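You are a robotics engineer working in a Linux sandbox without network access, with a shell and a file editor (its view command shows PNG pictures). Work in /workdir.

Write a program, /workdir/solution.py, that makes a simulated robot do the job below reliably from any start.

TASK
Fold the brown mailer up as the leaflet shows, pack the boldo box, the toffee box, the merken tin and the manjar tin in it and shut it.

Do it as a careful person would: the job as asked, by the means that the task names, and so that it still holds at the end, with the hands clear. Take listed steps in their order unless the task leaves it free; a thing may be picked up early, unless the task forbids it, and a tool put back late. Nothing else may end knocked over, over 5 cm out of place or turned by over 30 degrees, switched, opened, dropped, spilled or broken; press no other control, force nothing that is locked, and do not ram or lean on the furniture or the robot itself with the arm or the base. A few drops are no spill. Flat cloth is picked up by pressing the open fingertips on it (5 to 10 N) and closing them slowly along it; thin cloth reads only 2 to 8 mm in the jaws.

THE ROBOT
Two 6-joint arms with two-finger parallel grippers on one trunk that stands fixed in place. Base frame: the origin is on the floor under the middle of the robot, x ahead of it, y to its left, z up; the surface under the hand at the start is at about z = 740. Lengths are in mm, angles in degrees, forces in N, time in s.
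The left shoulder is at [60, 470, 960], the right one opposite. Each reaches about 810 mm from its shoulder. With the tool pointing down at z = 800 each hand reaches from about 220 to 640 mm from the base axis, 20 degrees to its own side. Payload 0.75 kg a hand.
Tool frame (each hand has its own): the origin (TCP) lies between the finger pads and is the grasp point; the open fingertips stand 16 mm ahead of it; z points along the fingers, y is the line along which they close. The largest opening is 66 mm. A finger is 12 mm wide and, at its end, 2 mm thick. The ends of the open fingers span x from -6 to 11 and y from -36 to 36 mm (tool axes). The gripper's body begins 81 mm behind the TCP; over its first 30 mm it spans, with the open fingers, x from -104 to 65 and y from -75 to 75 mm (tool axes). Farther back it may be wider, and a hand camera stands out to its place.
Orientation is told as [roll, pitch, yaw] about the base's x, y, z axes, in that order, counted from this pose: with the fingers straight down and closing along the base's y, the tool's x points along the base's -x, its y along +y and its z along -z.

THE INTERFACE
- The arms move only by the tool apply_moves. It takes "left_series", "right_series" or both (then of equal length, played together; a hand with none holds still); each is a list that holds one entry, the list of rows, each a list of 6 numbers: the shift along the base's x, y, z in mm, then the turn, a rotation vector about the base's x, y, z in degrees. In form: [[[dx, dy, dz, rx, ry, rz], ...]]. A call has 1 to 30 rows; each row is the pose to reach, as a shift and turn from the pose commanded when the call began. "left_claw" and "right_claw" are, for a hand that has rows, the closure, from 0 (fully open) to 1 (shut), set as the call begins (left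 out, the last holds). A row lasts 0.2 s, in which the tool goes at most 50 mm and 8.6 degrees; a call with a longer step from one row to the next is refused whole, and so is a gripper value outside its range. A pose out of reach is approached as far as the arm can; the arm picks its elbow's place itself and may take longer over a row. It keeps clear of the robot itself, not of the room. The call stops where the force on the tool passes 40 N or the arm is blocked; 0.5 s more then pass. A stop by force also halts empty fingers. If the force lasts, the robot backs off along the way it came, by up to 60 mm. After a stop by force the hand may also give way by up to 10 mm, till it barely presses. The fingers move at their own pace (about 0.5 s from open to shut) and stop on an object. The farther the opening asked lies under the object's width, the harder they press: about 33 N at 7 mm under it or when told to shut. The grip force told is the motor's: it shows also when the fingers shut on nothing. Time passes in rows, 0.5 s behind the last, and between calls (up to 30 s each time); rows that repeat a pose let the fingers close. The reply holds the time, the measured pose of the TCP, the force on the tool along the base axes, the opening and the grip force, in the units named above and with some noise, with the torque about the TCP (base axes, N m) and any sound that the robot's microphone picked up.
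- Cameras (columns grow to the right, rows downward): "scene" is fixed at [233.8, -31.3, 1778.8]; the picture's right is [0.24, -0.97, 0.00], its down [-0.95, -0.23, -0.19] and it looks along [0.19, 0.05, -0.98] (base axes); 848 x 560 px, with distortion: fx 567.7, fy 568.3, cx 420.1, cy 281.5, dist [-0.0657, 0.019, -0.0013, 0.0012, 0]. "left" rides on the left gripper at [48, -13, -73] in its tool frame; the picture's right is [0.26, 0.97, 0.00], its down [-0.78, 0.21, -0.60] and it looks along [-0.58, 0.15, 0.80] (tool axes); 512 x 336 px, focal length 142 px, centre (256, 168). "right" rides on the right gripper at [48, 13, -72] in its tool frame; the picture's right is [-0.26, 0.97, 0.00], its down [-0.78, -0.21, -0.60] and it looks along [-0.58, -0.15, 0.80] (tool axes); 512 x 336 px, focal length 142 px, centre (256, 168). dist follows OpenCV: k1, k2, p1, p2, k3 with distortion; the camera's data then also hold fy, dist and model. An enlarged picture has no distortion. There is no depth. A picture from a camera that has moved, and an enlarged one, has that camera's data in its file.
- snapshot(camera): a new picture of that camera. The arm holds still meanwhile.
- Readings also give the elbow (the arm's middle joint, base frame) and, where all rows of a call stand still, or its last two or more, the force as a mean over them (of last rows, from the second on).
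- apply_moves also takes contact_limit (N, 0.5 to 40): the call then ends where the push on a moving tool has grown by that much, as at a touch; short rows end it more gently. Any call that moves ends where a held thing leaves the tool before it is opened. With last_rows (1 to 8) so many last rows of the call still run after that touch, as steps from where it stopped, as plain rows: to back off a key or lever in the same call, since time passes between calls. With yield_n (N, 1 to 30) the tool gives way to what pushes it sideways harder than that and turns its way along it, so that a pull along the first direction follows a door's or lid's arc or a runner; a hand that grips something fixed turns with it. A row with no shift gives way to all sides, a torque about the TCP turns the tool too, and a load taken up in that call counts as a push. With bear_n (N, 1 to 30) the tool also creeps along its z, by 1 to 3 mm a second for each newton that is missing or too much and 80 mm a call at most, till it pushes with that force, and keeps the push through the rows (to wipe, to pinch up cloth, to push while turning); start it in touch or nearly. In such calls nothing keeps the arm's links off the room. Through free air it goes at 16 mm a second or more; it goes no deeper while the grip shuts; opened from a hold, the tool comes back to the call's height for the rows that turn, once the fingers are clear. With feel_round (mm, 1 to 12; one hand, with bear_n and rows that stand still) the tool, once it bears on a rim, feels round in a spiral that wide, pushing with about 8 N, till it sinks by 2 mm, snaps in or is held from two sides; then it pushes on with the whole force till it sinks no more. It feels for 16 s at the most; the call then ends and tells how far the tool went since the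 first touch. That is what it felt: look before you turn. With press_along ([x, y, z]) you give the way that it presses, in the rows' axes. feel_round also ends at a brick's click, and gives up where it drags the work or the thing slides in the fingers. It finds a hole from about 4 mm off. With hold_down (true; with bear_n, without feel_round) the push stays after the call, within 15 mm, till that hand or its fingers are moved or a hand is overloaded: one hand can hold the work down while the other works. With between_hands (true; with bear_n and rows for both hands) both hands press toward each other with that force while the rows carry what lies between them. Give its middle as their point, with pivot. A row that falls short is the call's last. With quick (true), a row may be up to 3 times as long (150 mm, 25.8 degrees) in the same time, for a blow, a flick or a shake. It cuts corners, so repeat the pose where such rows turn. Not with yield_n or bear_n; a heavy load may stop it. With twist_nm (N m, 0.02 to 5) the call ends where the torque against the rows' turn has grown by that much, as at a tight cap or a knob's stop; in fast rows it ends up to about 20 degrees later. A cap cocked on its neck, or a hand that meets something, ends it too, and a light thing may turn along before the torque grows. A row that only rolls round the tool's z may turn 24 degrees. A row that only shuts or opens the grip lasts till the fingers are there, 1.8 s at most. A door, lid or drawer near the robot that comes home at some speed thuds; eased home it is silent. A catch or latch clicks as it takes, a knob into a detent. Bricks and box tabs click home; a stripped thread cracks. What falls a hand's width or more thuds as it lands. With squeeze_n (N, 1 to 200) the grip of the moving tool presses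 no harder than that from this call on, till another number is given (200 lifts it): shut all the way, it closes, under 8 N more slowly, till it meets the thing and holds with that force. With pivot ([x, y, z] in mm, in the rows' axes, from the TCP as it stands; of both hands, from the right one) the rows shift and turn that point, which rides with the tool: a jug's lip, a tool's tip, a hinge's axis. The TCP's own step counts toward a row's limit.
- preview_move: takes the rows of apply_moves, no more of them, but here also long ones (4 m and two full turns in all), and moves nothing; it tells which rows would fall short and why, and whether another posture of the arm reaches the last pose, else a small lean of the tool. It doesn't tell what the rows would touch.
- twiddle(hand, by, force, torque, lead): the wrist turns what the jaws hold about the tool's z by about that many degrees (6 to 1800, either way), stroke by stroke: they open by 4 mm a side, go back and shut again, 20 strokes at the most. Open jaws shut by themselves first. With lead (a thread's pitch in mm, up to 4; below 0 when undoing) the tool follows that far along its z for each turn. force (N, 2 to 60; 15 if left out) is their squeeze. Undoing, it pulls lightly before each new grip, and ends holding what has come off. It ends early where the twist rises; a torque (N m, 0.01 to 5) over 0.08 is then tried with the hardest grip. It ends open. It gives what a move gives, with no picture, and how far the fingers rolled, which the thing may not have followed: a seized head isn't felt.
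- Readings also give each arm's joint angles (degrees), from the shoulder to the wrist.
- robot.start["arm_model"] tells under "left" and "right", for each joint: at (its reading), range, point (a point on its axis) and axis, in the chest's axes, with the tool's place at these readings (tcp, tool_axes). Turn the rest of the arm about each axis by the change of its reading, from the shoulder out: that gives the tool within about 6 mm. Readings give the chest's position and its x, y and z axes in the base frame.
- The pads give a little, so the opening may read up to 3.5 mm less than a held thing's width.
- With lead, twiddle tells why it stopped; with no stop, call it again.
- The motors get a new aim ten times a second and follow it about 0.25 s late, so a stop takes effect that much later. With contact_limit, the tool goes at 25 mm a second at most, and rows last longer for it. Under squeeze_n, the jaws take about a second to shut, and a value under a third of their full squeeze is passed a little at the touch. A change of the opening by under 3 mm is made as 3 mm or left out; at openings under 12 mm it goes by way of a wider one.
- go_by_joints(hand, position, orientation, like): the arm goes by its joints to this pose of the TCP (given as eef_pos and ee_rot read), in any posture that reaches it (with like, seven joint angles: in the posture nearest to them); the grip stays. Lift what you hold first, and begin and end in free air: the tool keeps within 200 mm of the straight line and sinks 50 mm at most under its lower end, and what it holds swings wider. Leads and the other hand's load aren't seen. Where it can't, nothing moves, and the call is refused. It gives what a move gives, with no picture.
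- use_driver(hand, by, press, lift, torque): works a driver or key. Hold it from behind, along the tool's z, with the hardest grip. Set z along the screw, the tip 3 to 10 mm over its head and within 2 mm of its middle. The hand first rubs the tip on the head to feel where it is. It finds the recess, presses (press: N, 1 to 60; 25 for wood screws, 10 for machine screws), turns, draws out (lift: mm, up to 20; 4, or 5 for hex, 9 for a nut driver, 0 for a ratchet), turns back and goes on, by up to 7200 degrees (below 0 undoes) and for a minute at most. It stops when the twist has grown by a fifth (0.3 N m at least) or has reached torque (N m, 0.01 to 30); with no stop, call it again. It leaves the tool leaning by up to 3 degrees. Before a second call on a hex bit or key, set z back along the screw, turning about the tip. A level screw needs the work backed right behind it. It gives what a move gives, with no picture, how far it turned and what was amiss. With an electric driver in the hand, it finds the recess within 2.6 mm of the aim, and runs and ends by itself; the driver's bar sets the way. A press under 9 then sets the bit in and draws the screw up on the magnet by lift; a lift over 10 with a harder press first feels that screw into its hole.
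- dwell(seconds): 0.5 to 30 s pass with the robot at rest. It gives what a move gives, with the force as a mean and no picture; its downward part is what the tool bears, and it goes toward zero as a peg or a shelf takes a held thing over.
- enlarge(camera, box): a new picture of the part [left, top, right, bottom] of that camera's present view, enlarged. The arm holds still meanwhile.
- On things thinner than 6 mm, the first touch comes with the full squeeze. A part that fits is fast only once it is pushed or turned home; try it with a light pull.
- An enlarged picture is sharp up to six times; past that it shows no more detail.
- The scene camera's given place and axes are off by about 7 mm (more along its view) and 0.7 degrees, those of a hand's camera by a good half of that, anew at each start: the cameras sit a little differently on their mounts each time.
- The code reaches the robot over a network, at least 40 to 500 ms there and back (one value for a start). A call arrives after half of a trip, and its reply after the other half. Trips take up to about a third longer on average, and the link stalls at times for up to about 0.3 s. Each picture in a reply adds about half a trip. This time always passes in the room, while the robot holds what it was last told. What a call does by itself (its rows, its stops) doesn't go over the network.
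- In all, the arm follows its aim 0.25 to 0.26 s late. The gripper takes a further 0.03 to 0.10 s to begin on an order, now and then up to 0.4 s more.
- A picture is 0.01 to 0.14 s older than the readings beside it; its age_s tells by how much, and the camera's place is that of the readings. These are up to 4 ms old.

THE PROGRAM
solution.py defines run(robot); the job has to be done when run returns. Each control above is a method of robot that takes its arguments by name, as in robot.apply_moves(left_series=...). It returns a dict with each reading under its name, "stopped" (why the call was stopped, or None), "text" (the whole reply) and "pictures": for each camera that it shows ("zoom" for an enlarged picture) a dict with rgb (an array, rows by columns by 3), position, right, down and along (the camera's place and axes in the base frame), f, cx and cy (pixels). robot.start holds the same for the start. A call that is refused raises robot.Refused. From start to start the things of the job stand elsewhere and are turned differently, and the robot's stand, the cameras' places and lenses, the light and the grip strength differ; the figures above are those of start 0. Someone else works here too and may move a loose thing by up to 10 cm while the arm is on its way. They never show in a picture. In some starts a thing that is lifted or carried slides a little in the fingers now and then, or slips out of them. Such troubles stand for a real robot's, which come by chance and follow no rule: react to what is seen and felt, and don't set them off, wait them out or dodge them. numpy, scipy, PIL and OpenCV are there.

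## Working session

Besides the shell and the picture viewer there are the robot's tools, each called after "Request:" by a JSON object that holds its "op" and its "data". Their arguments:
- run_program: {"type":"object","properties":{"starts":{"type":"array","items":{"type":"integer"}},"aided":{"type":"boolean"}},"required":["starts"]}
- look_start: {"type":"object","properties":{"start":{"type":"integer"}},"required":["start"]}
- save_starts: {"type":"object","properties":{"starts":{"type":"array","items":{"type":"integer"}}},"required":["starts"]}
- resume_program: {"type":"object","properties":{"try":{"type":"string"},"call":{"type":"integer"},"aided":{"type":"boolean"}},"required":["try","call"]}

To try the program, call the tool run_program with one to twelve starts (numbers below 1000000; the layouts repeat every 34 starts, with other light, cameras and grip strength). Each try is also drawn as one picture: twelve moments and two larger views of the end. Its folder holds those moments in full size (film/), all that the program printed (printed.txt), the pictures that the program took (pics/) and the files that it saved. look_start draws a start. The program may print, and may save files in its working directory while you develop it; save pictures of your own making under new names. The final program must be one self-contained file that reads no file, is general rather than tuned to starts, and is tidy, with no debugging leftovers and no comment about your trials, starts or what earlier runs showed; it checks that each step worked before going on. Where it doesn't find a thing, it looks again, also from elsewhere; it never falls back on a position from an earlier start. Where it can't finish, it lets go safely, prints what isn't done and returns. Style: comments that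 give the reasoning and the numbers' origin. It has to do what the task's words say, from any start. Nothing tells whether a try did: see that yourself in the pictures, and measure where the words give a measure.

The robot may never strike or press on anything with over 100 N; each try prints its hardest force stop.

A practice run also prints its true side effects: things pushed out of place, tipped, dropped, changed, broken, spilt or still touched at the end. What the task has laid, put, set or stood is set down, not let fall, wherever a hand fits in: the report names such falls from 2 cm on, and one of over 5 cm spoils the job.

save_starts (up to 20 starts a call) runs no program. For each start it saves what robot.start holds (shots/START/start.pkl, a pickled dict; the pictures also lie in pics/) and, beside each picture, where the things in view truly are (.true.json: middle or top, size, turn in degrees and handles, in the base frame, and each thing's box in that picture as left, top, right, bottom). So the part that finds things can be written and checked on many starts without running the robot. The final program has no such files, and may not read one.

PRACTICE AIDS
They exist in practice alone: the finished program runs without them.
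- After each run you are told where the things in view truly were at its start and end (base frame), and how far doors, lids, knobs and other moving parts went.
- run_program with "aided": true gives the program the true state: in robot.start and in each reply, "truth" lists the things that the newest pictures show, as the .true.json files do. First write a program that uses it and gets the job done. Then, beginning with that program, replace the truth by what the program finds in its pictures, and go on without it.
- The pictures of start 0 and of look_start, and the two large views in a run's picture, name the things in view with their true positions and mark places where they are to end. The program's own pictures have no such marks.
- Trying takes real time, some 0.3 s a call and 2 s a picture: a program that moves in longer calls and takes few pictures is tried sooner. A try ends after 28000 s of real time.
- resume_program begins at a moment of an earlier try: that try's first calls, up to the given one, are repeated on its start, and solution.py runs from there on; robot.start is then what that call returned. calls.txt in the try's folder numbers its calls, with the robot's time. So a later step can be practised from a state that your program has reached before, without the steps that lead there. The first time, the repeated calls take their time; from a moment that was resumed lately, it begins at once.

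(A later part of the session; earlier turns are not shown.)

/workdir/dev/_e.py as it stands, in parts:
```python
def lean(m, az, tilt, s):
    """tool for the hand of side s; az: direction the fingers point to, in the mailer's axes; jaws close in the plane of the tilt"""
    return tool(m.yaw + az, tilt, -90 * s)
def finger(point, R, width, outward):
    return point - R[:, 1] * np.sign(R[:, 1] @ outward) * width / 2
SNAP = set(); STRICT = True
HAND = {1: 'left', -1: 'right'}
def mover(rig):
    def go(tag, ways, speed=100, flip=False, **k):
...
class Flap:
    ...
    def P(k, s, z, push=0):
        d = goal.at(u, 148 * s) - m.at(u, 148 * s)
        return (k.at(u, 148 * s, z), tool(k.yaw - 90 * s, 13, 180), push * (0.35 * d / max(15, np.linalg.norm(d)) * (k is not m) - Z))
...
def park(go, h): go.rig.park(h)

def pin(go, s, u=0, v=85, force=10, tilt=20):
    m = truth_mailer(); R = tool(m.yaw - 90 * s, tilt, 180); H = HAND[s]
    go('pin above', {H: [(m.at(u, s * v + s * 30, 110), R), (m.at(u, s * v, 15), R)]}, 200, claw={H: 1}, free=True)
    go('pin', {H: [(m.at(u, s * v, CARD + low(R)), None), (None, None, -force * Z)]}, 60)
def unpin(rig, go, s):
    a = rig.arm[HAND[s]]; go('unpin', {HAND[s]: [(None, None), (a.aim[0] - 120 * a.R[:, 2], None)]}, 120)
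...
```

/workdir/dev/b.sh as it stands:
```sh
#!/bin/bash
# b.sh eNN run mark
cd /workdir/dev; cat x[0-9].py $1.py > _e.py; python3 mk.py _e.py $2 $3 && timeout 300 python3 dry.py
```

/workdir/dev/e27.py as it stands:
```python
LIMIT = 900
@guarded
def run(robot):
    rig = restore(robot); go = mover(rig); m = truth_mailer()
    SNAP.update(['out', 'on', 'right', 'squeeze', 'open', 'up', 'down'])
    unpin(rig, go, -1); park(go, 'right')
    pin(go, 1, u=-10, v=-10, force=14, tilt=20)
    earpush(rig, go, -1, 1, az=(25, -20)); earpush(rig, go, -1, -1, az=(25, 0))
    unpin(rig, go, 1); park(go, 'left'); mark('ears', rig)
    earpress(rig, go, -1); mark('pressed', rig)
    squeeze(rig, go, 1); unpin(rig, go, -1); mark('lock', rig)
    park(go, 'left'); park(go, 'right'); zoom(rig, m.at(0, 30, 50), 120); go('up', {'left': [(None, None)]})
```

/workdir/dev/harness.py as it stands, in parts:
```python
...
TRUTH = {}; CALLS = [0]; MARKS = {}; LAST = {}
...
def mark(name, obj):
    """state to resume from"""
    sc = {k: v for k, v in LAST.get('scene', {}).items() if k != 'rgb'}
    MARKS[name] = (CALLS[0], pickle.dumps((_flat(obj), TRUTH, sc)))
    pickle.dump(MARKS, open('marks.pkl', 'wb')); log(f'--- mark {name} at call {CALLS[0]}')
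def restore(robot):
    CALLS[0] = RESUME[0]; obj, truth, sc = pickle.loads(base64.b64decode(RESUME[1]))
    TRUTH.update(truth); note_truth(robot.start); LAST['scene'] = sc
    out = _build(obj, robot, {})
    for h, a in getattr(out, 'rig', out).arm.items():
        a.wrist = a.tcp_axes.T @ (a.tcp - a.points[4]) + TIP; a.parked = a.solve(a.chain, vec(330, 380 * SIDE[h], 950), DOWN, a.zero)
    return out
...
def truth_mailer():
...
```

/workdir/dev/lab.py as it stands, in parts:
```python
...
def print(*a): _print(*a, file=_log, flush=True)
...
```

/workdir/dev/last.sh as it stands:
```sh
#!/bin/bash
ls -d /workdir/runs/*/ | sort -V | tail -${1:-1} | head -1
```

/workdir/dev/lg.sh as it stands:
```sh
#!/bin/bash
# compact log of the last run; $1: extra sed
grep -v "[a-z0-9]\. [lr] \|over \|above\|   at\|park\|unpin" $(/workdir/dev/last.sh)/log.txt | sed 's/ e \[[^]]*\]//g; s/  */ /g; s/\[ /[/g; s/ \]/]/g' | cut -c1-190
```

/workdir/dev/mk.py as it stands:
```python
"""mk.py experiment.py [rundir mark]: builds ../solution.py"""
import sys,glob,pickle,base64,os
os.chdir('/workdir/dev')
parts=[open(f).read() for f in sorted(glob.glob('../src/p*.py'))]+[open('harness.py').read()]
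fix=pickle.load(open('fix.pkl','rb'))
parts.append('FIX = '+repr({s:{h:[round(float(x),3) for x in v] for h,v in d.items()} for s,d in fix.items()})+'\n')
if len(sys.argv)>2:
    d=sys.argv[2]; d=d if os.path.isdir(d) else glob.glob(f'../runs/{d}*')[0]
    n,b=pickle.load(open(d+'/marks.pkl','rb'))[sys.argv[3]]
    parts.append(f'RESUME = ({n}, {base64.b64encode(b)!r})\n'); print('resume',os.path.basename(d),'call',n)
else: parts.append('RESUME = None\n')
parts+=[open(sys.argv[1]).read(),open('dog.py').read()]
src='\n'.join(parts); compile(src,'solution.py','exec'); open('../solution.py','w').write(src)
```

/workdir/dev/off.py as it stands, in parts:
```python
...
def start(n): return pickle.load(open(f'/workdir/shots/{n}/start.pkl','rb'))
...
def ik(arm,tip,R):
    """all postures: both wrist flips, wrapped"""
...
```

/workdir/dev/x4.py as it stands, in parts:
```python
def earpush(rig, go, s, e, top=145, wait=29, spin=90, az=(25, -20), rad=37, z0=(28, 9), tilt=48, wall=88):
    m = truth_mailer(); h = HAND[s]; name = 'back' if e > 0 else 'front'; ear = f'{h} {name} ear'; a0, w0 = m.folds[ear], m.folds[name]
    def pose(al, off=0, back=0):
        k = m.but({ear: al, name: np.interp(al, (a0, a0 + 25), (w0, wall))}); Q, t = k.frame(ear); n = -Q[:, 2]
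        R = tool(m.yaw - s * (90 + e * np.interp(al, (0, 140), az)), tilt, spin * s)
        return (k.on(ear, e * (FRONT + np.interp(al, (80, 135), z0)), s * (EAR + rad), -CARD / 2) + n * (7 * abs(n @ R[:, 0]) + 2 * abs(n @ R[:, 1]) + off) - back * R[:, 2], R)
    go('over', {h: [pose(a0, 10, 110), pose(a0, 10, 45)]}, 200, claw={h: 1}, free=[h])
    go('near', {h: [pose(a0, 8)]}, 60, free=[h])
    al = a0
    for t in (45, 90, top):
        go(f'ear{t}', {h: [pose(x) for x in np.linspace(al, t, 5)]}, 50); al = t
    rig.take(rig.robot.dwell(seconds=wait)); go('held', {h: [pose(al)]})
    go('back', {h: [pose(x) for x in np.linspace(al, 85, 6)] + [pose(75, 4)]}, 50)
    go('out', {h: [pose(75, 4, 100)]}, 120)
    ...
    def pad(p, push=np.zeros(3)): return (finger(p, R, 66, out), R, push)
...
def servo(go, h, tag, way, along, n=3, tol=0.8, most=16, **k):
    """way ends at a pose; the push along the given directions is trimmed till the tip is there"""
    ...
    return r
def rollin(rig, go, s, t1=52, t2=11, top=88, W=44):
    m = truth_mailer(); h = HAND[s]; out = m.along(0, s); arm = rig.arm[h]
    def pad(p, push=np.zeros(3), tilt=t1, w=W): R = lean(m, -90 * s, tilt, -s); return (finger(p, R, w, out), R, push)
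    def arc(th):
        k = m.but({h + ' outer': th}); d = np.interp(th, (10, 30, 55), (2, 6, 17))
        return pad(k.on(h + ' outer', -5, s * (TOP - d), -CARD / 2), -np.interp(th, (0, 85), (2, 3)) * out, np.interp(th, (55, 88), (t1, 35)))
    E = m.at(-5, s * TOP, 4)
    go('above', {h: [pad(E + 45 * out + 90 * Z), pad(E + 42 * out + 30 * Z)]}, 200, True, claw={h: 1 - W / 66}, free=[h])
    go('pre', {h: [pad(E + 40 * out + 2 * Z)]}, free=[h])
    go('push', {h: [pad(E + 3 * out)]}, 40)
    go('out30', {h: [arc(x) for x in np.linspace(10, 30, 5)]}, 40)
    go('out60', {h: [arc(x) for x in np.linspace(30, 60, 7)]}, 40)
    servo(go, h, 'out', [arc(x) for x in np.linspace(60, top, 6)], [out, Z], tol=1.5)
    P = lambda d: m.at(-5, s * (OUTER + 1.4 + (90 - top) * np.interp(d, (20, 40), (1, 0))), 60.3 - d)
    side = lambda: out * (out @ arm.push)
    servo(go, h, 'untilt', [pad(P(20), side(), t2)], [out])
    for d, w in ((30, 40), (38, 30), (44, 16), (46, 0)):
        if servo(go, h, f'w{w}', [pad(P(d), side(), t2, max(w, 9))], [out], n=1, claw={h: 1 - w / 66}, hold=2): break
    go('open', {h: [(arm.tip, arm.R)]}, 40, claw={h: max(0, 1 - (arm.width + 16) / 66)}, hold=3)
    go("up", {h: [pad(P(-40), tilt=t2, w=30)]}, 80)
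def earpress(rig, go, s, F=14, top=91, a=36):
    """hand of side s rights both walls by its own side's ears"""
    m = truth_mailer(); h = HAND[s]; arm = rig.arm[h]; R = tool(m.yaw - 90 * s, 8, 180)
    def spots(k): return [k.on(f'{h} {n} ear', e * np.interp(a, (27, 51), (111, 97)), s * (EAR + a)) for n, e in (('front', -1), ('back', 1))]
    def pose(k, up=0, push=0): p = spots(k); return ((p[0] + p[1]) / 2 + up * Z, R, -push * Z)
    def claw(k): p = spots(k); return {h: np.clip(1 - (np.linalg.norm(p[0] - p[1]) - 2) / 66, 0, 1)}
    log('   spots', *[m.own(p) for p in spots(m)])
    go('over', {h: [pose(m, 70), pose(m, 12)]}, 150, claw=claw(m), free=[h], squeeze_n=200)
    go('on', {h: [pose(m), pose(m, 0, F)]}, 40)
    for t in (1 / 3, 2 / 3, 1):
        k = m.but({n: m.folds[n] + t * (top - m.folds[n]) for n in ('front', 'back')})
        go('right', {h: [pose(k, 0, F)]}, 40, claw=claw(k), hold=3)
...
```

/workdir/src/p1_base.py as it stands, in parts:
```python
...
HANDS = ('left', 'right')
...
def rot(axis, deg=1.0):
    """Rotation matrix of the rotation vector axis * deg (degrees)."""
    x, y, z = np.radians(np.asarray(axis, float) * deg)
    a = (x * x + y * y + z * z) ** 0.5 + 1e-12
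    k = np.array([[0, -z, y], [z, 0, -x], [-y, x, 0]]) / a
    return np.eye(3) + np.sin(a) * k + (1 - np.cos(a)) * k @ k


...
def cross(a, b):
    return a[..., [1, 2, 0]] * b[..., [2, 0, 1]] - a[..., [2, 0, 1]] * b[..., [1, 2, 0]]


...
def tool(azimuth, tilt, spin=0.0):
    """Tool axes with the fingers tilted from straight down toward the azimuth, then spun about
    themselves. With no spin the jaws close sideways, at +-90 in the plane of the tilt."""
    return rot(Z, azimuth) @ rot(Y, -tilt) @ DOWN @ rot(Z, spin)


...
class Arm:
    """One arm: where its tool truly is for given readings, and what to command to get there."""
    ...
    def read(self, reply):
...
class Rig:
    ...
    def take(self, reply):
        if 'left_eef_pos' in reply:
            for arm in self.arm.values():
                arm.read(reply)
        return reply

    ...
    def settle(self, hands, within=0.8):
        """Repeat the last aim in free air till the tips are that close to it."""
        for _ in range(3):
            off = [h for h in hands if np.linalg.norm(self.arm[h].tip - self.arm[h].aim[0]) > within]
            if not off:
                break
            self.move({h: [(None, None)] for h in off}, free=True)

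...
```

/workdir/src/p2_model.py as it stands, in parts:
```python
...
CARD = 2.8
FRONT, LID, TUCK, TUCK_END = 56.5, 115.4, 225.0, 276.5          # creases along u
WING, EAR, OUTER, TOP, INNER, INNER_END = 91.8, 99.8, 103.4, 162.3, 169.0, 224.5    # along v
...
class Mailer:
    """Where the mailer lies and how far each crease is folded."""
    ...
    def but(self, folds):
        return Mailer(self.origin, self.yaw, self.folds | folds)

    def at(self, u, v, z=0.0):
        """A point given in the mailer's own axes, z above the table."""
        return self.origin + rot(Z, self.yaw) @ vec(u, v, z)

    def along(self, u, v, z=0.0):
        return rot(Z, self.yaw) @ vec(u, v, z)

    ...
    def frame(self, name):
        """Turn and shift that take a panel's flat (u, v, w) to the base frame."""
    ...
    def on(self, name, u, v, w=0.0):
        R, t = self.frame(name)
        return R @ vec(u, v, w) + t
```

```bash
cd /workdir/dev; cat >> x4.py <<'E'
def shift(rig, go, s, goal, v=25):
    m = truth_mailer(); h = HAND[s]
    def pose(k, back=0):
        R = rot(cross(k.along(-1, 0), Z), m.folds['front'] - 90) @ rot(k.along(1, 0), -s * 10) @ tool(k.yaw, 0, 90 * s - 90 * s * 0 + 0)
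        R = rot(R[:, 2], 0) @ R
        return (Mailer(k.origin, k.yaw, m.folds).on('front', -FRONT - 30, s * v) - back * R[:, 2], R)
    go('over', {h: [pose(m, 90), pose(m, 40)]}, 150, claw={h: 1 - 24 / 66}, free=[h], squeeze_n=200)
    go('down', {h: [pose(m)]}, 80, free=[h])
    go('grip', {h: [pose(m)]}, claw={h: 1}, hold=4)
    go('slide', {h: [pose(goal)]}, 40, free=[h]); rig.settle([h])
    if 'DRY' in globals(): TRUTH['brown mailer'].update(centre=list(goal.origin), yaw=goal.yaw - 90)
    go('open', {h: [pose(goal)]}, claw={h: 1 - 24 / 66}, hold=3)
    go('up', {h: [pose(goal, 90)]})
E
sed -i 's/tool(k.yaw, 0, 90 \* s - 90 \* s \* 0 + 0)/tool(k.yaw, 0, -90 * s)/' x4.py
sed -i "s/    unpin(rig, go, -1); park(go, 'right')/    unpin(rig, go, -1); park(go, 'left'); shift(rig, go, -1, Mailer((375, 0, 740), 2)); park(go, 'right')/" e27.py;  ./b.sh e27 069 in
```

```text
resume 069_start23 call 202
EXC     ~~~~~~~~~~^^^^^^^^^^^^^^^^^^^^
  File "solution.py", line 329, in travel
    raise Failed(f'the {hand} hand cannot reach {np.round(tip)}')
sol.Failed: the right hand cannot reach [308.  -5. 857.]

    raise Failed(f'the {hand} hand cannot reach {np.round(tip)}')
sol.Failed: the right hand cannot reach [308.  -5. 857.]


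['unpin']
```

```bash
cd /workdir/dev; sed -i 's/def shift(rig, go, s, goal, v=25)/def shift(rig, go, s, goal, v=60)/; s/rot(k.along(1, 0), -s \* 10) @/rot(k.along(1, 0), -s * 15) @/' x4.py;  ./b.sh e27 069 in
```

```text
resume 069_start23 call 202
EXC e
    rows = self.plan(ways, speed)
  File "solution.py", line 244, in plan
    raise Failed(f'the {h} hand cannot reach {np.round(pose[0])}')
sol.Failed: the right hand cannot reach [316. -33. 796.]

    raise Failed(f'the {h} hand cannot reach {np.round(pose[0])}')
sol.Failed: the right hand cannot reach [316. -33. 796.]


['unpin', 'over']
```

```bash
cd /workdir/dev; cat > _t.py <<'E'
exec(open('off.py').read())
st=start(23); A={h:Arm(h,st) for h in HANDS}; s=-1
for k in (Mailer((397,18,740),-12,{'front':77}),Mailer((375,0,740),2,{'front':77})):
  for tau in (0,15,30,45):
    for sp_ in (-90,90):
        R = rot(cross(k.along(-1, 0), Z), 77 - 90) @ rot(k.along(1, 0), -s * tau) @ tool(k.yaw, 0, sp_ * s)
        print(tau,sp_,*ik(A['right'],k.on('front',-86,s*60),R))
E
timeout 100 python3 _t.py
```

```text
0 -90 [ 64  42  80 -15  55 175] [ 64  42  80 165 -55  -5]
0 90 [ 65  43  78 -15  56  -5] [ 65  43  78 165 -56 175]
15 -90 [ 63  35  96 -16  31 175] [ 63  35  96 164 -31  -5]
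15 90 [ 63  35  95 -15  32  -5] [ 63  35  95 164 -32 175]
30 -90 [ 60  32 109 -15   7 172] [ 60  32 109 165  -7  -8]
30 90 [ 60  32 108 -14   8  -8] [ 60  32 108 166  -8 172]
45 -90 [ 56  33 118 159  18  -5] [ 56  33 118 -21 -18 176]
45 90 [ 57  33 117 159  17 176] [ 57  33 117 -21 -17  -4]
0 -90 [ 63  35  94 -16  45 162] [ 63  35  94 164 -45 -18]
0 90 [ 63  36  92 -16  46 -18] [ 63  36  92 164 -46 162]
15 -90 [ 59  30 106  -6  24 150] [ 59  30 106 174 -24 -30]
15 90 [ 59  30 105  -6  24 -29] [ 59  30 105 174 -24 151]
30 -90 [ 54  28 116  68  10  74] [  54   28  116 -112  -10 -106]
30 90 [  54   28  115   63   10 -101] [  54   28  115 -117  -10   79]
45 -90 [ 48  31 122 124  27  12] [  48   31  122  -56  -27 -168]
45 90 [  49   31  122  123   26 -167] [ 49  31 122 -57 -26  13]
```

```bash
cd /workdir/dev; sed -i 's/rot(k.along(1, 0), -s \* 15) @ tool(k.yaw, 0, -90 \* s)/rot(k.along(1, 0), -s * 8) @ tool(k.yaw, 0, 90 * s)/' x4.py;  ./b.sh e27 069 in
```

```text
resume 069_start23 call 202
[287] up l [-12.7 373.1 207.8] e [0. 0. 0.] F [0 0 0] w26 | [375.   0.] 2 0 f=77 b=77 Lfear=88 Lbear=88 Lout=85 Ltop=58 Lin=60

['up', 'unpin', 'up']
225 near r {'rail/right wing': 5}
226 ear45 r {'rail/right wing': 5}
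238 near r {'d405/plate': 2}
```

```bash
cd /workdir/dev; sed -i 's/Mailer((375, 0, 740), 2)/Mailer((390, -10, 740), 4)/' e27.py;  ./b.sh e27 069 in
```

```text
resume 069_start23 call 202
[287] up l [-21.3 387.4 207.3] e [0. 0. 0.] F [0 0 0] w26 | [390. -10.] 4 0 f=77 b=77 Lfear=88 Lbear=88 Lout=85 Ltop=58 Lin=60

['up', 'unpin', 'up']
225 near r {'rail/right wing': 5}
226 ear45 r {'rail/right wing': 2}
```

Request:
{"op": "resume_program", "data": {"try": "069_start23", "call": 202, "aided": true}}

```text
start 23: the program ran to its end; ended at 695 s after 69 calls; force stops 1, the hardest at 40 N; side effects: parcel right front ear is still touched; parcel right back ear is still touched; parcel left inner is still touched; picture: runs/070_start23/film.png
truly, at the start (base frame, mm): brown mailer middle [358.0, -11.0, 741.0], turned -96.0 degrees; boldo box middle [606.0, 305.0, 755.0], turned 84.0 degrees; brown mailer inside top [362.0, -12.0, 743.0], turned -96.0 degrees; toffee box middle [384.0, 352.0, 751.0], turned 166.0 degrees; merken tin middle [440.0, -312.0, 755.0], turned -35.0 degrees; manjar tin middle [524.0, -247.0, 755.0], turned -176.0 degrees; brown mailer left inner wall middle [379.0, 186.0, 741.0], turned to 0.0 degrees (shut 90.0, open 0.0); brown mailer right outer wall middle [343.0, -143.0, 741.0], turned to -0.0 degrees (shut 90.0, open 0.0); brown mailer left wall top middle [376.0, 154.0, 741.0], turned to 0.0 degrees (shut 90.0, open 0.0); brown mailer right wall top middle [340.0, -176.0, 741.0], turned to 0.0 degrees (shut 90.0, open 0.0); brown mailer right front ear middle [260.0, -126.0, 741.0], turned to -0.0 degrees (shut 90.0, open 0.0); brown mailer left outer wall middle [372.0, 121.0, 741.0], turned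 to -0.0 degrees (shut 90.0, open 0.0); brown mailer right inner wall middle [336.0, -208.0, 741.0], turned to 0.0 degrees (shut 90.0, open 0.0); brown mailer right back ear middle [428.0, -145.0, 741.0], turned to 0.0 degrees (shut 90.0, open 0.0); brown mailer left front ear middle [287.0, 122.0, 741.0], turned to -0.0 degrees (shut 90.0, open 0.0); brown mailer left back ear middle [455.0, 104.0, 741.0], turned to 0.0 degrees (shut 90.0, open 0.0)
truly, at the end (base frame, mm): brown mailer middle [392.0, -12.0, 741.0], turned -86.0 degrees; boldo box middle [606.0, 305.0, 755.0], turned 84.0 degrees; brown mailer inside top [396.0, -12.0, 743.0], turned -86.0 degrees; toffee box middle [384.0, 352.0, 751.0], turned 166.0 degrees; merken tin middle [440.0, -312.0, 755.0], turned -35.0 degrees; manjar tin middle [508.0, -242.0, 755.0], turned -177.0 degrees; brown mailer left inner wall middle [385.0, 85.0, 800.0], turned to 35.9 degrees (shut 90.0, open 0.0); brown mailer right front ear middle [364.0, -119.0, 772.0], turned to 78.8 degrees (shut 90.0, open 0.0); brown mailer right back ear middle [435.0, -113.0, 773.0], turned to 81.3 degrees (shut 90.0, open 0.0); brown mailer left wall top middle [382.0, 117.0, 796.0], turned to 77.6 degrees (shut 90.0, open 0.0); brown mailer left front ear middle [349.0, 77.0, 772.0], turned to 107.9 degrees (shut 90.0, open 0.0); brown mailer left outer wall middle [383.0, 105.0, 768.0], turned to 61.4 degrees (shut 90.0, open 0.0); brown mailer left back ear middle [423.0, 80.0, 772.0], turned to 113.9 degrees (shut 90.0, open 0.0); brown mailer right outer wall middle [402.0, -145.0, 742.0], turned to 0.2 degrees (shut 90.0, open 0.0); brown mailer right lid wing middle [473.0, -120.0, 855.0], turned to -1.2 degrees (shut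 90.0, open 0.0); brown mailer right wall top middle [404.0, -177.0, 742.0], turned to 0.1 degrees (shut 90.0, open 0.0)
truly, parts that move: brown mailer left inner wall turns from 90 (shut) to 0 (open) degrees: 0 at the start, 0 to 111.4 on the way, 35.9 at the end; brown mailer right outer wall turns from 90 (shut) to 0 (open) degrees: -0 at the start, -0 to 0.3 on the way, 0.2 at the end; brown mailer left wall top turns from 90 (shut) to 0 (open) degrees: 0 at the start, 0 to 118.3 on the way, 77.6 at the end; brown mailer right wall top turns from 90 (shut) to 0 (open) degrees: 0 at the start, 0 to 0.2 on the way, 0.1 at the end; brown mailer right front ear turns from 90 (shut) to 0 (open) degrees: -0 at the start, -1.1 to 139 on the way, 78.8 at the end; brown mailer left outer wall turns from 90 (shut) to 0 (open) degrees: -0 at the start, -0 to 91.6 on the way, 61.4 at the end; brown mailer right inner wall turns from 90 (shut) to 0 (open) degrees: 0 at the start, -0.1 to 0 on the way, -0.1 at the end; brown mailer right back ear turns from 90 (shut) to 0 (open) degrees: 0 at the start, -0.9 to 140.6 on the way, 81.3 at the end
EXC      ^^^^^^^^^^^^^^^
<run_path>.Failed: stopped in row 2 (left hand): the force on the tool passed its limit at 40 N (the readings are from after the stop); the commanded pose is now the measured one
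```

```bash
cd /workdir; dev/lg.sh
```

```text
[210] down r [-64.1 -59.9 31.3] F [-5 -10 3] w24 | [397. 19.] -12.0 0 f=77 b=77 Lfear=88 Lbear=88 Lout=85 Ltop=58 Lin=60
[211] grip r [-63.8 -59.1 31.2] F [-6 -11 3] w2 | [397. 19.] -12.0 0 f=77 b=77 Lfear=88 Lbear=88 Lout=85 Ltop=58 Lin=59
[212] slide r [-63.9 -57.5 30.8] F [7 11 -5] w2 | [390. -12.] 4.0 0 f=77 b=77 Lfear=88 Lbear=88 Lout=85 Ltop=58 Lin=58
[216] open r [-60.3 -60.1 29.] F [-4 -8 3] w24 | [390. -12.] 4.0 0 f=77 b=77 Lfear=88 Lbear=88 Lout=85 Ltop=58 Lin=57
[218] up r [-80.2 -73.1 114.3] F [7 10 -4] w24 | [390. -12.] 4.0 0 f=77 b=77 Lfear=88 Lbear=88 Lout=85 Ltop=58 Lin=57
[223] pin l [-9.4 -9.4 4.1] F [2 -2 14] w0 | [390. -12.] 4.0 0 f=77 b=77 Lfear=88 Lbear=88 Lout=84 Ltop=58 Lin=57
[227] near r [83.9 -142.8 26.2] F [6 0 7] w0 (o [1 -1 14]) | [390. -12.] 4.0 0 f=77 b=77 Lfear=88 Lbear=88 Lout=83 Ltop=58 Lin=55
[228] ear45 r [37.2 -131.1 28.7] F [14 4 -8] w0 (o [0 0 15]) | [390. -12.] 4.0 0 f=77 b=83 Lfear=87 Lbear=88 Lout=83 Ltop=58 Lin=54 Rbear=44
[229] ear90 r [18.4 -103.2 25.] F [10 4 -9] w0 (o [1 -1 14]) | [390. -12.] 4.0 0 f=77 b=82 Lfear=87 Lbear=88 Lout=83 Ltop=58 Lin=54 Rbear=89
[230] ear145 r [27.7 -70.4 8.7] F [-7 -6 7] w0 (o [1 0 14]) | [390. -12.] 4.0 0 f=77 b=76 Lfear=78 Lbear=80 Lout=83 Ltop=58 Lin=53 Rbear=137
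[232] held r [29.6 -68.9 7.7] F [-2 -1 2] w0 (o [2 0 14]) | [390. -12.] 4.0 0 f=77 b=76 Lfear=77 Lbear=80 Lout=83 Ltop=58 Lin=53 Rbear=141
[233] back r [22.2 -114.8 28.6] F [-8 -4 5] w0 (o [0 0 14]) | [390. -12.] 4.0 0 f=77 b=62 Lfear=77 Lbear=80 Lout=83 Ltop=58 Lin=53 Rbear=84
[235] out r [21.8 -189.1 94.7] F [10 4 -7] w0 (o [0 1 14]) | [390. -12.] 4.0 0 f=77 b=62 Lfear=77 Lbear=80 Lout=48 Ltop=58 Lin=53 Rbear=84
[240] near r [-77.5 -138. 26.5] F [-3 -3 7] w0 (o [-1 1 14]) | [390. -12.] 4.0 0 f=77 b=62 Lfear=77 Lbear=80 Lout=48 Ltop=58 Lin=53 Rbear=84
[241] ear45 r [-38.4 -127.7 29.2] F [-7 -4 5] w0 (o [0 0 14]) | [390. -12.] 4.0 0 f=81 b=62 Lfear=79 Lbear=79 Lout=48 Ltop=58 Lin=53 Rfear=43 Rbear=84
[242] ear90 r [-19. -103.9 28.8] F [-7 -5 5] w0 (o [1 0 14]) | [390. -12.] 4.0 0 f=81 b=62 Lfear=79 Lbear=79 Lout=48 Ltop=58 Lin=53 Rfear=87 Rbear=84
[243] ear145 r [-26.4 -75.3 10.8] F [-6 -5 5] w0 (o [0 0 14]) | [390. -12.] 4.0 0 f=80 b=62 Lfear=77 Lbear=79 Lout=48 Ltop=58 Lin=53 Rfear=137 Rbear=84
[245] held r [-26.2 -73.2 10.2] F [-2 -1 2] w0 (o [0 1 15]) | [390. -12.] 4.0 0 f=80 b=62 Lfear=77 Lbear=79 Lout=48 Ltop=58 Lin=53 Rfear=139 Rbear=84
[246] back r [-25.1 -116. 28.4] F [8 4 -10] w0 (o [0 1 13]) | [390. -12.] 4.0 0 f=68 b=62 Lfear=77 Lbear=79 Lout=48 Ltop=58 Lin=53 Rfear=83 Rbear=84
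[248] out r [-39. -188.1 96.7] F [8 4 -8] w0 (o [0 1 14]) | [390. -12.] 4.0 0 f=68 b=62 Lfear=77 Lbear=79 Lout=48 Ltop=58 Lin=53 Rfear=83 Rbear=84
--- mark ears at call 250
 spots [-42.2 -104.2 60.5] [47.8 -103.6 61.7]
[256] on r [2.4 -101.8 62.2] F [-3 -1 20] w65 | [390. -12.] 4.0 1 f=68 b=64 Lfear=77 Lbear=79 Lout=48 Ltop=58 Lin=53 Rfear=83 Rbear=85
[258] right r [0.5 -100.5 61.4] F [1 1 22] w64 | [391. -12.] 4.0 0 f=68 b=66 Lfear=77 Lbear=79 Lout=48 Ltop=58 Lin=53 Rfear=84 Rbear=87
[260] right r [0.5 -100.9 58.1] F [2 3 23] w51 | [391. -12.] 4.0 0 f=75 b=73 Lfear=77 Lbear=79 Lout=48 Ltop=58 Lin=53 Rfear=83 Rbear=86
[262] right r [-0.5 -102.4 53.3] F [4 3 22] w35 | [392. -12.] 4.0 0 f=83 b=82 Lfear=77 Lbear=79 Lout=48 Ltop=58 Lin=53 Rfear=81 Rbear=84
--- mark pressed at call 262
[267] down l [-3.9 81.6 59.6] F [-11 13 16] w53 (o [2 0 19]) | [392. -12.] 4.0 0 f=83 b=81 Lfear=92 Lbear=98 Lout=54 Ltop=76 Lin=39 Rfear=81 Rbear=84
[269] squeeze l [-3.7 79.5 60.3] F [-8 8 28] w43 (o [1 0 20]) | [392. -12.] 4.0 0 f=83 b=82 Lfear=105 Lbear=113 Lout=60 Ltop=83 Lin=30 Rfear=80 Rbear=82
 ![270] stopped in row 2 (left hand): the force on the tool passed its limit at 40 N (the readings are from after the stop); the commanded pose is now the measured one
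[271] squeeze l [-3.9 80.3 60.9] F [1 -2 4] w37 (o [-1 -1 3]) | [392. -12.] 4.0 0 f=83 b=82 Lfear=108 Lbear=114 Lout=61 Ltop=78 Lin=35 Rfear=79 Rbear=81
Traceback (most recent call last):
 File "solution.py", line 490, in run
 try: f(Logged(robot))
 ~^^^^^^^^^^^^^^^
 File "solution.py", line 789, in run
 File "solution.py", line 762, in squeeze
 go('squeeze', {h: [pad(d, max(w, 9))]}, 40, claw={h: 1 - w / 66}, hold=3)
 ~~^^^^^^^^^^^^^^^^^^^^^^^^^^^^^^^^^^^^^^^^^^^^^^^^^^^^^^^^^^^^^^^^^^^^^^^
 File "solution.py", line 527, in go
 if r and 'force' in r and STRICT: raise Failed(r)
 ^^^^^^^^^^^^^^^
<run_path>.Failed: stopped in row 2 (left hand): the force on the tool passed its limit at 40 N (the readings are from after the stop); the commanded pose is now the measured one
```

```bash
cd /workdir/dev
python3 - <<'E'
s=open('x4.py').read()
s=s.replace("az=(25, -20), rad=37, z0=(28, 9)","az=(25, -20), rad=37, z0=(24, 16)")
s=s.replace("""    go('back', {h: [pose(x) for x in np.linspace(al, 85, 6)] + [pose(75, 4)]}, 50)""","""    z0 = (z0[1] - 3,) * 2
    go('back', {h: [pose(x) for x in np.linspace(al, 85, 6)] + [pose(75, 4)]}, 120)""")
s=s.replace("def earpress(rig, go, s, F=14, top=91, a=36)","def earpress(rig, go, s, F=14, top=95, a=34, tilt=46)").replace("R = tool(m.yaw - 90 * s, 8, 180)\n    def spots","R = tool(m.yaw - 90 * s, tilt, 180)\n    def spots")
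s=s.replace("return ((p[0] + p[1]) / 2 + up * Z, R, -push * Z)","return ((p[0] + p[1]) / 2 + up * Z + 6 * R[:, 2] + 9.3 * R[:, 0] * np.sign(R[2, 0]), R, -push * Z)")
a=s.index("    for d, w in ((30, 40), (38, 30)"); b=s.index("def earpress")
s=s[:a]+'''    servo(go, h, 'w40', [pad(P(30), side(), t2, 40)], [out], n=1, claw={h: 1 - 40 / 66}, hold=2)
    if helper: helper()
    for d, w in ((38, 30), (44, 16), (46, 0)):
        go(f'w{w}', {h: [pad(P(d), 0 * out, t2, max(w, 9))]}, 40, claw={h: 1 - w / 66}, hold=4)
    go('w0', {h: [pad(P(46), 0 * out, t2, 9)]}, 40, hold=10)
    go('open', {h: [(arm.tip, arm.R)]}, 40, claw={h: max(0, 1 - (arm.width + 16) / 66)}, hold=3)
    go("up", {h: [pad(P(-40), tilt=t2, w=30)]}, 80)
'''+s[b:]
s=s.replace("top=88, W=44):","top=88, W=44, helper=None, u=-14):")
a=s.index("def rollin"); b=s.index("def earpress"); s=s[:a]+s[a:b].replace("-5, s *","u, s *")+s[b:]
open('x4.py','w').write(s)
E
cat > e27.py <<'E'
LIMIT = 900
@guarded
def run(robot):
    rig = restore(robot); go = mover(rig); m = truth_mailer()
    SNAP.update(['out', 'on', 'right', 'squeeze', 'open', 'up', 'w30', 'w16', 'w0'])
    unpin(rig, go, -1); park(go, 'left'); shift(rig, go, -1, Mailer((392, 0, 740), 0)); park(go, 'right')
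    pin(go, 1, u=-10, v=10, force=14, tilt=20)
    earpush(rig, go, -1, 1, az=(25, -20)); earpush(rig, go, -1, -1, az=(25, 0))
    unpin(rig, go, 1); park(go, 'left'); mark('ears', rig)
    pin(go, -1, u=-10, v=38, force=14, tilt=22)
    rollin(rig, go, 1, helper=lambda: (unpin(rig, go, -1), mark('hook', rig), earpress(rig, go, -1)))
    mark('in', rig)
E
./b.sh e27 061 pre
```

```text
resume 061_start23 call 159
--- mark in at call 251

['w0', 'open', 'up']
181 near r {'rail/right wing': 6}
182 ear45 r {'rail/right wing': 5}
194 near r {'d405/plate': 4}
```

Request:
{"op": "resume_program", "data": {"try": "061_start23", "call": 159, "aided": true}}

```text
start 23: the program ran to its end; ended at 684 s after 100 calls; force stops 0; side effects: parcel right front ear is still touched; parcel right back ear is still touched; picture: runs/071_start23/film.png
truly, at the start (base frame, mm): brown mailer middle [358.0, -11.0, 741.0], turned -96.0 degrees; boldo box middle [606.0, 305.0, 755.0], turned 84.0 degrees; brown mailer inside top [362.0, -12.0, 743.0], turned -96.0 degrees; toffee box middle [384.0, 352.0, 751.0], turned 166.0 degrees; merken tin middle [440.0, -312.0, 755.0], turned -35.0 degrees; manjar tin middle [524.0, -247.0, 755.0], turned -176.0 degrees; brown mailer left inner wall middle [379.0, 186.0, 741.0], turned to 0.0 degrees (shut 90.0, open 0.0); brown mailer right outer wall middle [343.0, -143.0, 741.0], turned to -0.0 degrees (shut 90.0, open 0.0); brown mailer left wall top middle [376.0, 154.0, 741.0], turned to 0.0 degrees (shut 90.0, open 0.0); brown mailer right wall top middle [340.0, -176.0, 741.0], turned to 0.0 degrees (shut 90.0, open 0.0); brown mailer right front ear middle [260.0, -126.0, 741.0], turned to -0.0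 degrees (shut 90.0, open 0.0); brown mailer left outer wall middle [372.0, 121.0, 741.0], turned to -0.0 degrees (shut 90.0, open 0.0); brown mailer right inner wall middle [336.0, -208.0, 741.0], turned to 0.0 degrees (shut 90.0, open 0.0); brown mailer right back ear middle [428.0, -145.0, 741.0], turned to 0.0 degrees (shut 90.0, open 0.0); brown mailer left front ear middle [287.0, 122.0, 741.0], turned to -0.0 degrees (shut 90.0, open 0.0); brown mailer left back ear middle [455.0, 104.0, 741.0], turned to 0.0 degrees (shut 90.0, open 0.0)
truly, at the end (base frame, mm): brown mailer middle [398.0, 2.0, 743.0], turned -96.0 degrees; boldo box middle [606.0, 305.0, 755.0], turned 84.0 degrees; brown mailer inside top [402.0, 1.0, 744.0], turned -96.0 degrees; toffee box middle [384.0, 352.0, 751.0], turned 166.0 degrees; manjar tin middle [458.0, -242.0, 755.0], turned 150.0 degrees; brown mailer right back ear middle [421.0, -105.0, 772.0], turned to 82.5 degrees (shut 90.0, open 0.0); brown mailer right front ear middle [351.0, -96.0, 773.0], turned to 86.0 degrees (shut 90.0, open 0.0); brown mailer left inner wall middle [410.0, 110.0, 804.0], turned to 60.5 degrees (shut 90.0, open 0.0); brown mailer right outer wall middle [383.0, -130.0, 742.0], turned to 1.4 degrees (shut 90.0, open 0.0); brown mailer right wall top middle [380.0, -163.0, 742.0], turned to 0.1 degrees (shut 90.0, open 0.0); brown mailer left front ear middle [373.0, 109.0, 775.0], turned to 80.3 degrees (shut 90.0, open 0.0); brown mailer right lid wing middle [454.0, -120.0, 855.0], turned to 0.0 degrees (shut 90.0, open 0.0); brown mailer left outer wall middle [411.0, 122.0, 768.0], turned to 52.0 degrees (shut 90.0, open 0.0); brown mailer left lid wing middle [479.0, 106.0, 858.0],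 turned to -0.3 degrees (shut 90.0, open 0.0); brown mailer left back ear middle [444.0, 101.0, 775.0], turned to 81.9 degrees (shut 90.0, open 0.0); brown mailer right inner wall middle [376.0, -195.0, 743.0], turned to -0.1 degrees (shut 90.0, open 0.0)
truly, parts that move: brown mailer left inner wall turns from 90 (shut) to 0 (open) degrees: 0 at the start, 0 to 118.5 on the way, 60.5 at the end; brown mailer right outer wall turns from 90 (shut) to 0 (open) degrees: -0 at the start, -0 to 1.4 on the way, 1.4 at the end; brown mailer left wall top turns from 90 (shut) to 0 (open) degrees: 0 at the start, 0 to 85.9 on the way, 53.1 at the end; brown mailer right wall top turns from 90 (shut) to 0 (open) degrees: 0 at the start, 0 to 0.2 on the way, 0.1 at the end; brown mailer right front ear turns from 90 (shut) to 0 (open) degrees: -0 at the start, -1.1 to 146.9 on the way, 86 at the end; brown mailer left outer wall turns from 90 (shut) to 0 (open) degrees: -0 at the start, -0 to 94.2 on the way, 52 at the end; brown mailer right inner wall turns from 90 (shut) to 0 (open) degrees: 0 at the start, -0.1 to 0 on the way, -0.1 at the end; brown mailer right back ear turns from 90 (shut) to 0 (open) degrees: 0 at the start, -0.9 to 138.8 on the way, 82.5 at the end
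```

```bash
cd /workdir; dev/lg.sh | tail -n +6
```

```text
[180] pin l [-10.1 11.4 4.] F [-3 2 12] w0 | [394. 1.] 0.0 0 f=75 b=72 Lfear=77 Lbear=79 Ltop=86 Lin=4
[184] near r [90.4 -146.8 26.6] F [0 -3 14] w0 (o [-2 0 12]) | [394. 1.] 0.0 0 f=75 b=72 Lfear=77 Lbear=79 Ltop=86 Lin=4
[185] ear45 r [46.2 -130.5 28.3] F [13 1 1] w0 (o [1 -2 13]) | [394. 1.] -1.0 0 f=75 b=84 Lfear=77 Lbear=79 Ltop=86 Lin=4 Rbear=35
[186] ear90 r [17.4 -94. 22.7] F [6 2 -1] w0 (o [1 -1 14]) | [393. 1.] -1.0 0 f=75 b=79 Lfear=77 Lbear=79 Ltop=86 Lin=4 Rbear=101
[187] ear145 r [25. -66.4 9.1] F [-7 -7 7] w0 (o [1 -1 14]) | [393. 1.] -1.0 0 f=75 b=73 Lfear=77 Lbear=79 Ltop=86 Lin=4 Rbear=136
[189] held r [26.5 -65. 8.4] F [-1 -2 2] w0 (o [-1 0 14]) | [393. 1.] -1.0 0 f=75 b=72 Lfear=77 Lbear=79 Ltop=86 Lin=4 Rbear=139
[190] back r [18.9 -110.8 7.5] F [-9 -4 5] w0 (o [0 0 13]) | [393. 1.] -1.0 0 f=75 b=69 Lfear=77 Lbear=79 Ltop=86 Lin=4 Rbear=83
[192] out r [21.7 -185.7 71.4] F [9 4 -9] w0 (o [0 0 13]) | [393. 1.] -1.0 0 f=75 b=69 Lfear=77 Lbear=79 Ltop=86 Lin=4 Rbear=83
 ![197] right hand out of reach, approached as far as the arm can: row 4 (row 4: the arm would meet the robot's body; short by 12.0 mm and 0.0 degrees)
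[197] near r [-84.7 -145.9 30.1] F [-6 -12 18] w0 (o [0 1 14]) | [393. 1.] -1.0 0 f=75 b=69 Lfear=77 Lbear=79 Ltop=86 Lin=4 Rbear=83
[198] ear45 r [-38.2 -120.9 25.1] F [-7 -4 6] w0 (o [0 0 14]) | [393. 1.] -1.0 0 f=86 b=69 Lfear=77 Lbear=79 Ltop=86 Lin=4 Rfear=48 Rbear=83
[199] ear90 r [-21.2 -94.6 25.7] F [-7 -5 5] w0 (o [-1 1 15]) | [393. 1.] -1.0 0 f=80 b=69 Lfear=77 Lbear=79 Ltop=86 Lin=4 Rfear=102 Rbear=83
[200] ear145 r [-27.9 -66. 18.9] F [-8 -6 5] w0 (o [0 1 14]) | [393. 1.] -1.0 0 f=78 b=69 Lfear=77 Lbear=79 Ltop=86 Lin=4 Rfear=145 Rbear=83
[202] held r [-28.2 -64.5 18.4] F [-1 -2 2] w0 (o [0 0 15]) | [393. 1.] -1.0 0 f=78 b=69 Lfear=77 Lbear=79 Ltop=86 Lin=4 Rfear=147 Rbear=83
[203] back r [-25.7 -107.8 16.6] F [7 6 -9] w0 (o [0 1 14]) | [393. 1.] -1.0 0 f=78 b=69 Lfear=77 Lbear=79 Ltop=86 Lin=4 Rfear=88 Rbear=83
[205] out r [-40.6 -179.2 82.4] F [7 4 -9] w0 (o [0 0 14]) | [393. 1.] -1.0 0 f=78 b=69 Lfear=77 Lbear=79 Ltop=86 Lin=4 Rfear=88 Rbear=83
--- mark ears at call 207
[212] pin r [-10.9 -37.8 5.6] F [-3 -4 17] w0 | [393. 2.] -1.0 0 f=78 b=69 Lfear=77 Lbear=79 Ltop=86 Lin=4 Rfear=88 Rbear=83
[216] pre l [-13. 188.7 23.1] F [-5 4 6] w44 (o [-2 -3 18]) | [393. 2.] -1.0 0 f=78 b=69 Lfear=77 Lbear=79 Ltop=86 Lin=4 Rfear=88 Rbear=83
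[217] push l [-13.1 152.6 19.8] F [-8 6 6] w44 (o [-3 -4 17]) | [393. 2.] -1.0 0 f=78 b=69 Lfear=77 Lbear=79 Lout=4 Ltop=86 Lin=5 Rfear=88 Rbear=83
[218] out30 l [-13.6 142.3 39.] F [-4 9 -8] w45 (o [-3 -3 17]) | [394. 2.] -1.0 0 f=78 b=69 Lfear=77 Lbear=79 Lout=19 Ltop=86 Lin=5 Rfear=88 Rbear=83
[219] out60 l [-13.2 133.2 55.1] F [-5 17 4] w45 (o [-1 -5 18]) | [400. -3.] -5.0 0 f=78 b=69 Lfear=77 Lbear=79 Lout=38 Ltop=86 Lin=4 Rfear=88 Rbear=83
 out push [-0.2 2.4 -15.8]
[226] out l [-20.3 95.9 52.5] F [8 -6 11] w46 (o [-2 -3 19]) | [400. -3.] -5.0 0 f=76 b=70 Lfear=86 Lbear=85 Lout=80 Ltop=61 Lin=37 Rfear=88 Rbear=83
 untilt push [-0.6 8.9 0.]
[231] untilt l [-19.9 89. 50.2] F [-2 -4 12] w45 (o [-2 -4 18]) | [400. -2.] -5.0 0 f=76 b=72 Lfear=99 Lbear=106 Lout=92 Ltop=38 Lin=72 Rfear=88 Rbear=83
 w40 push [-0.6 8.9 0.]
[234] w40 l [-18.9 93.2 37.6] F [2 -6 11] w41 (o [-1 -4 19]) | [400. -2.] -5.0 0 f=76 b=72 Lfear=89 Lbear=89 Lout=89 Ltop=36 Lin=99 Rfear=88 Rbear=83
--- mark hook at call 235
 spots [-35.9 -101.2 58.6] [39.7 -104.1 59.7]
[241] on r [1.6 -93.2 60.9] F [2 3 13] w65 (o [0 -3 9]) | [400. -2.] -5.0 0 f=77 b=74 Lfear=89 Lbear=89 Lout=89 Ltop=41 Lin=99 Rfear=86 Rbear=82
[243] right r [2.8 -93.9 59.9] F [3 0 14] w59 (o [1 -2 7]) | [400. -2.] -5.0 0 f=80 b=75 Lfear=89 Lbear=89 Lout=89 Ltop=42 Lin=99 Rfear=85 Rbear=81
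[245] right r [3.8 -95.2 58.5] F [1 -1 16] w47 (o [2 -2 6]) | [400. -1.] -5.0 0 f=80 b=75 Lfear=89 Lbear=89 Lout=89 Ltop=44 Lin=98 Rfear=85 Rbear=80
[247] right r [9.6 -94.4 58.1] F [-1 -2 20] w35 (o [1 -2 6]) | [398. 0.] -7.0 0 f=80 b=75 Lfear=89 Lbear=89 Lout=88 Ltop=48 Lin=96 Rfear=85 Rbear=81
[249] w30 l [-20.1 89.9 27.9] F [5 -2 7] w30 (o [-2 -3 20]) | [397. 2.] -6.0 0 f=80 b=77 Lfear=89 Lbear=89 Lout=89 Ltop=51 Lin=98 Rfear=85 Rbear=80
[251] w16 l [-20.5 93.7 24.9] F [4 -3 15] w20 (o [-1 -2 20]) | [397. 2.] -6.0 0 f=80 b=79 Lfear=89 Lbear=90 Lout=90 Ltop=52 Lin=111 Rfear=85 Rbear=81
[253] w0 l [-20.5 96.5 23.] F [5 -3 13] w14 (o [-2 -2 19]) | [397. 2.] -6.0 0 f=80 b=81 Lfear=90 Lbear=90 Lout=90 Ltop=56 Lin=118 Rfear=85 Rbear=82
[255] w0 l [-20.6 96.7 22.8] F [6 -3 13] w13 (o [-2 -2 18]) | [397. 2.] -6.0 0 f=81 b=82 Lfear=90 Lbear=90 Lout=90 Ltop=57 Lin=118 Rfear=85 Rbear=82
[257] open l [-23.6 95.4 22.7] F [0 0 -8] w29 (o [-1 -1 18]) | [398. 2.] -6.0 0 f=82 b=84 Lfear=89 Lbear=89 Lout=89 Ltop=69 Lin=90 Rfear=85 Rbear=82
[259] up l [-26.3 90.2 102.7] F [0 0 -8] w29 (o [-1 0 17]) | [398. 2.] -6.0 1 f=82 b=84 Lfear=80 Lbear=82 Lout=52 Ltop=53 Lin=60 Rfear=86 Rbear=83
--- mark in at call 259
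```

```bash
cd /workdir/dev
python3 - <<'E'
s=open('x4.py').read()
a=s.index("def rollin"); b=s.index("def earpress")
s=s[:a]+'''def scoop(rig, go, s, top=84, W=44, u=-14, wait=20):
    m = truth_mailer(); h = HAND[s]; out = m.along(0, s)
    def pad(p, push=np.zeros(3), tilt=52, w=W): R = lean(m, -90 * s, tilt, -s); return (finger(p, R, w, out), R, push)
    def arc(th, off=0):
        k = m.but({h + ' outer': th}); Q, t = k.frame(h + ' outer')
        return pad(k.on(h + ' outer', u, s * (TOP - 5), -CARD / 2 - off), np.zeros(3), np.interp(th, (45, 88), (52, 35)))
    E = m.at(u, s * TOP, 4)
    go('above', {h: [pad(E + 45 * out + 90 * Z), pad(E + 42 * out + 30 * Z)]}, 200, True, claw={h: 1 - W / 66}, free=[h])
    go('pre', {h: [pad(E + 40 * out + 2 * Z)]}, free=[h])
    go('push', {h: [pad(E + 3 * out)]}, 40)
    go('out45', {h: [arc(x) for x in np.linspace(10, 45, 8)]}, 40)
    go('out', {h: [arc(x) for x in np.linspace(45, top + 4, 8)]}, 40)
    rig.take(rig.robot.dwell(seconds=wait))
    go('out', {h: [arc(x) for x in np.linspace(top, 40, 8)] + [arc(38, 5)]}, 60)
def rollin(rig, go, s, t2=11, top=89, W=44, u=-14):
    m = truth_mailer(); h = HAND[s]; out = m.along(0, s); arm = rig.arm[h]; t0 = m.folds[h + ' outer']
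    def pad(p, push=np.zeros(3), tilt=52, w=W): R = lean(m, -90 * s, tilt, -s); return (finger(p, R, w, out), R, push)
    def arc(th, d=16, off=0):
        k = m.but({h + ' outer': th})
        return pad(k.on(h + ' outer', u, s * (TOP - d), -CARD / 2 - off), -np.interp(th, (t0, 85), (0, 3)) * out, np.interp(th, (45, 88), (52, 35)))
    go('in', {h: [arc(t0, 0, 6), arc(t0, 17, 4)]}, 40)
    servo(go, h, 'out', [arc(x) for x in np.linspace(t0, top, 8)], [out], tol=1.5)
    P = lambda d: m.at(u, s * (OUTER + 1.4 + (90 - top) * np.interp(d, (20, 40), (1, 0))), 60.3 - d)
    side = lambda: out * (out @ arm.push)
    servo(go, h, 'untilt', [pad(P(20), side(), t2)], [out])
    for d, w in ((30, 40), (38, 30), (44, 16), (46, 0)):
        go(f'w{w}', {h: [pad(P(d), 0 * out, t2, max(w, 9))]}, 40, claw={h: 1 - w / 66}, hold=4)
    go('w0', {h: [pad(P(46), 0 * out, t2, 9)]}, 40, hold=10)
    go('open', {h: [(arm.tip, arm.R)]}, 40, claw={h: max(0, 1 - (arm.width + 16) / 66)}, hold=3)
    go("up", {h: [pad(P(-40), tilt=t2, w=30)]}, 80)
'''+s[b:]
s=s.replace("R = tool(m.yaw - 90 * s, tilt, 180)\n    def spots","R = tool(m.yaw - 90 * s, tilt, 0)\n    def spots")
open('x4.py','w').write(s)
E
cat > e27.py <<'E'
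LIMIT = 900
@guarded
def run(robot):
    rig = restore(robot); go = mover(rig); m = truth_mailer()
    SNAP.update(['out', 'out45', 'in', 'on', 'right', 'squeeze', 'open', 'up', 'w40', 'w30', 'w16', 'w0'])
    pin(go, -1, u=-10, v=38, force=14, tilt=22)
    scoop(rig, go, 1); unpin(rig, go, -1); mark('set', rig); earpress(rig, go, -1); mark('pressed', rig)
    rollin(rig, go, 1)
    mark('in', rig)
E
./b.sh e27 071 ears
```

```text
resume 071_start23 call 207
--- mark in at call 260

['w0', 'open', 'up']
```

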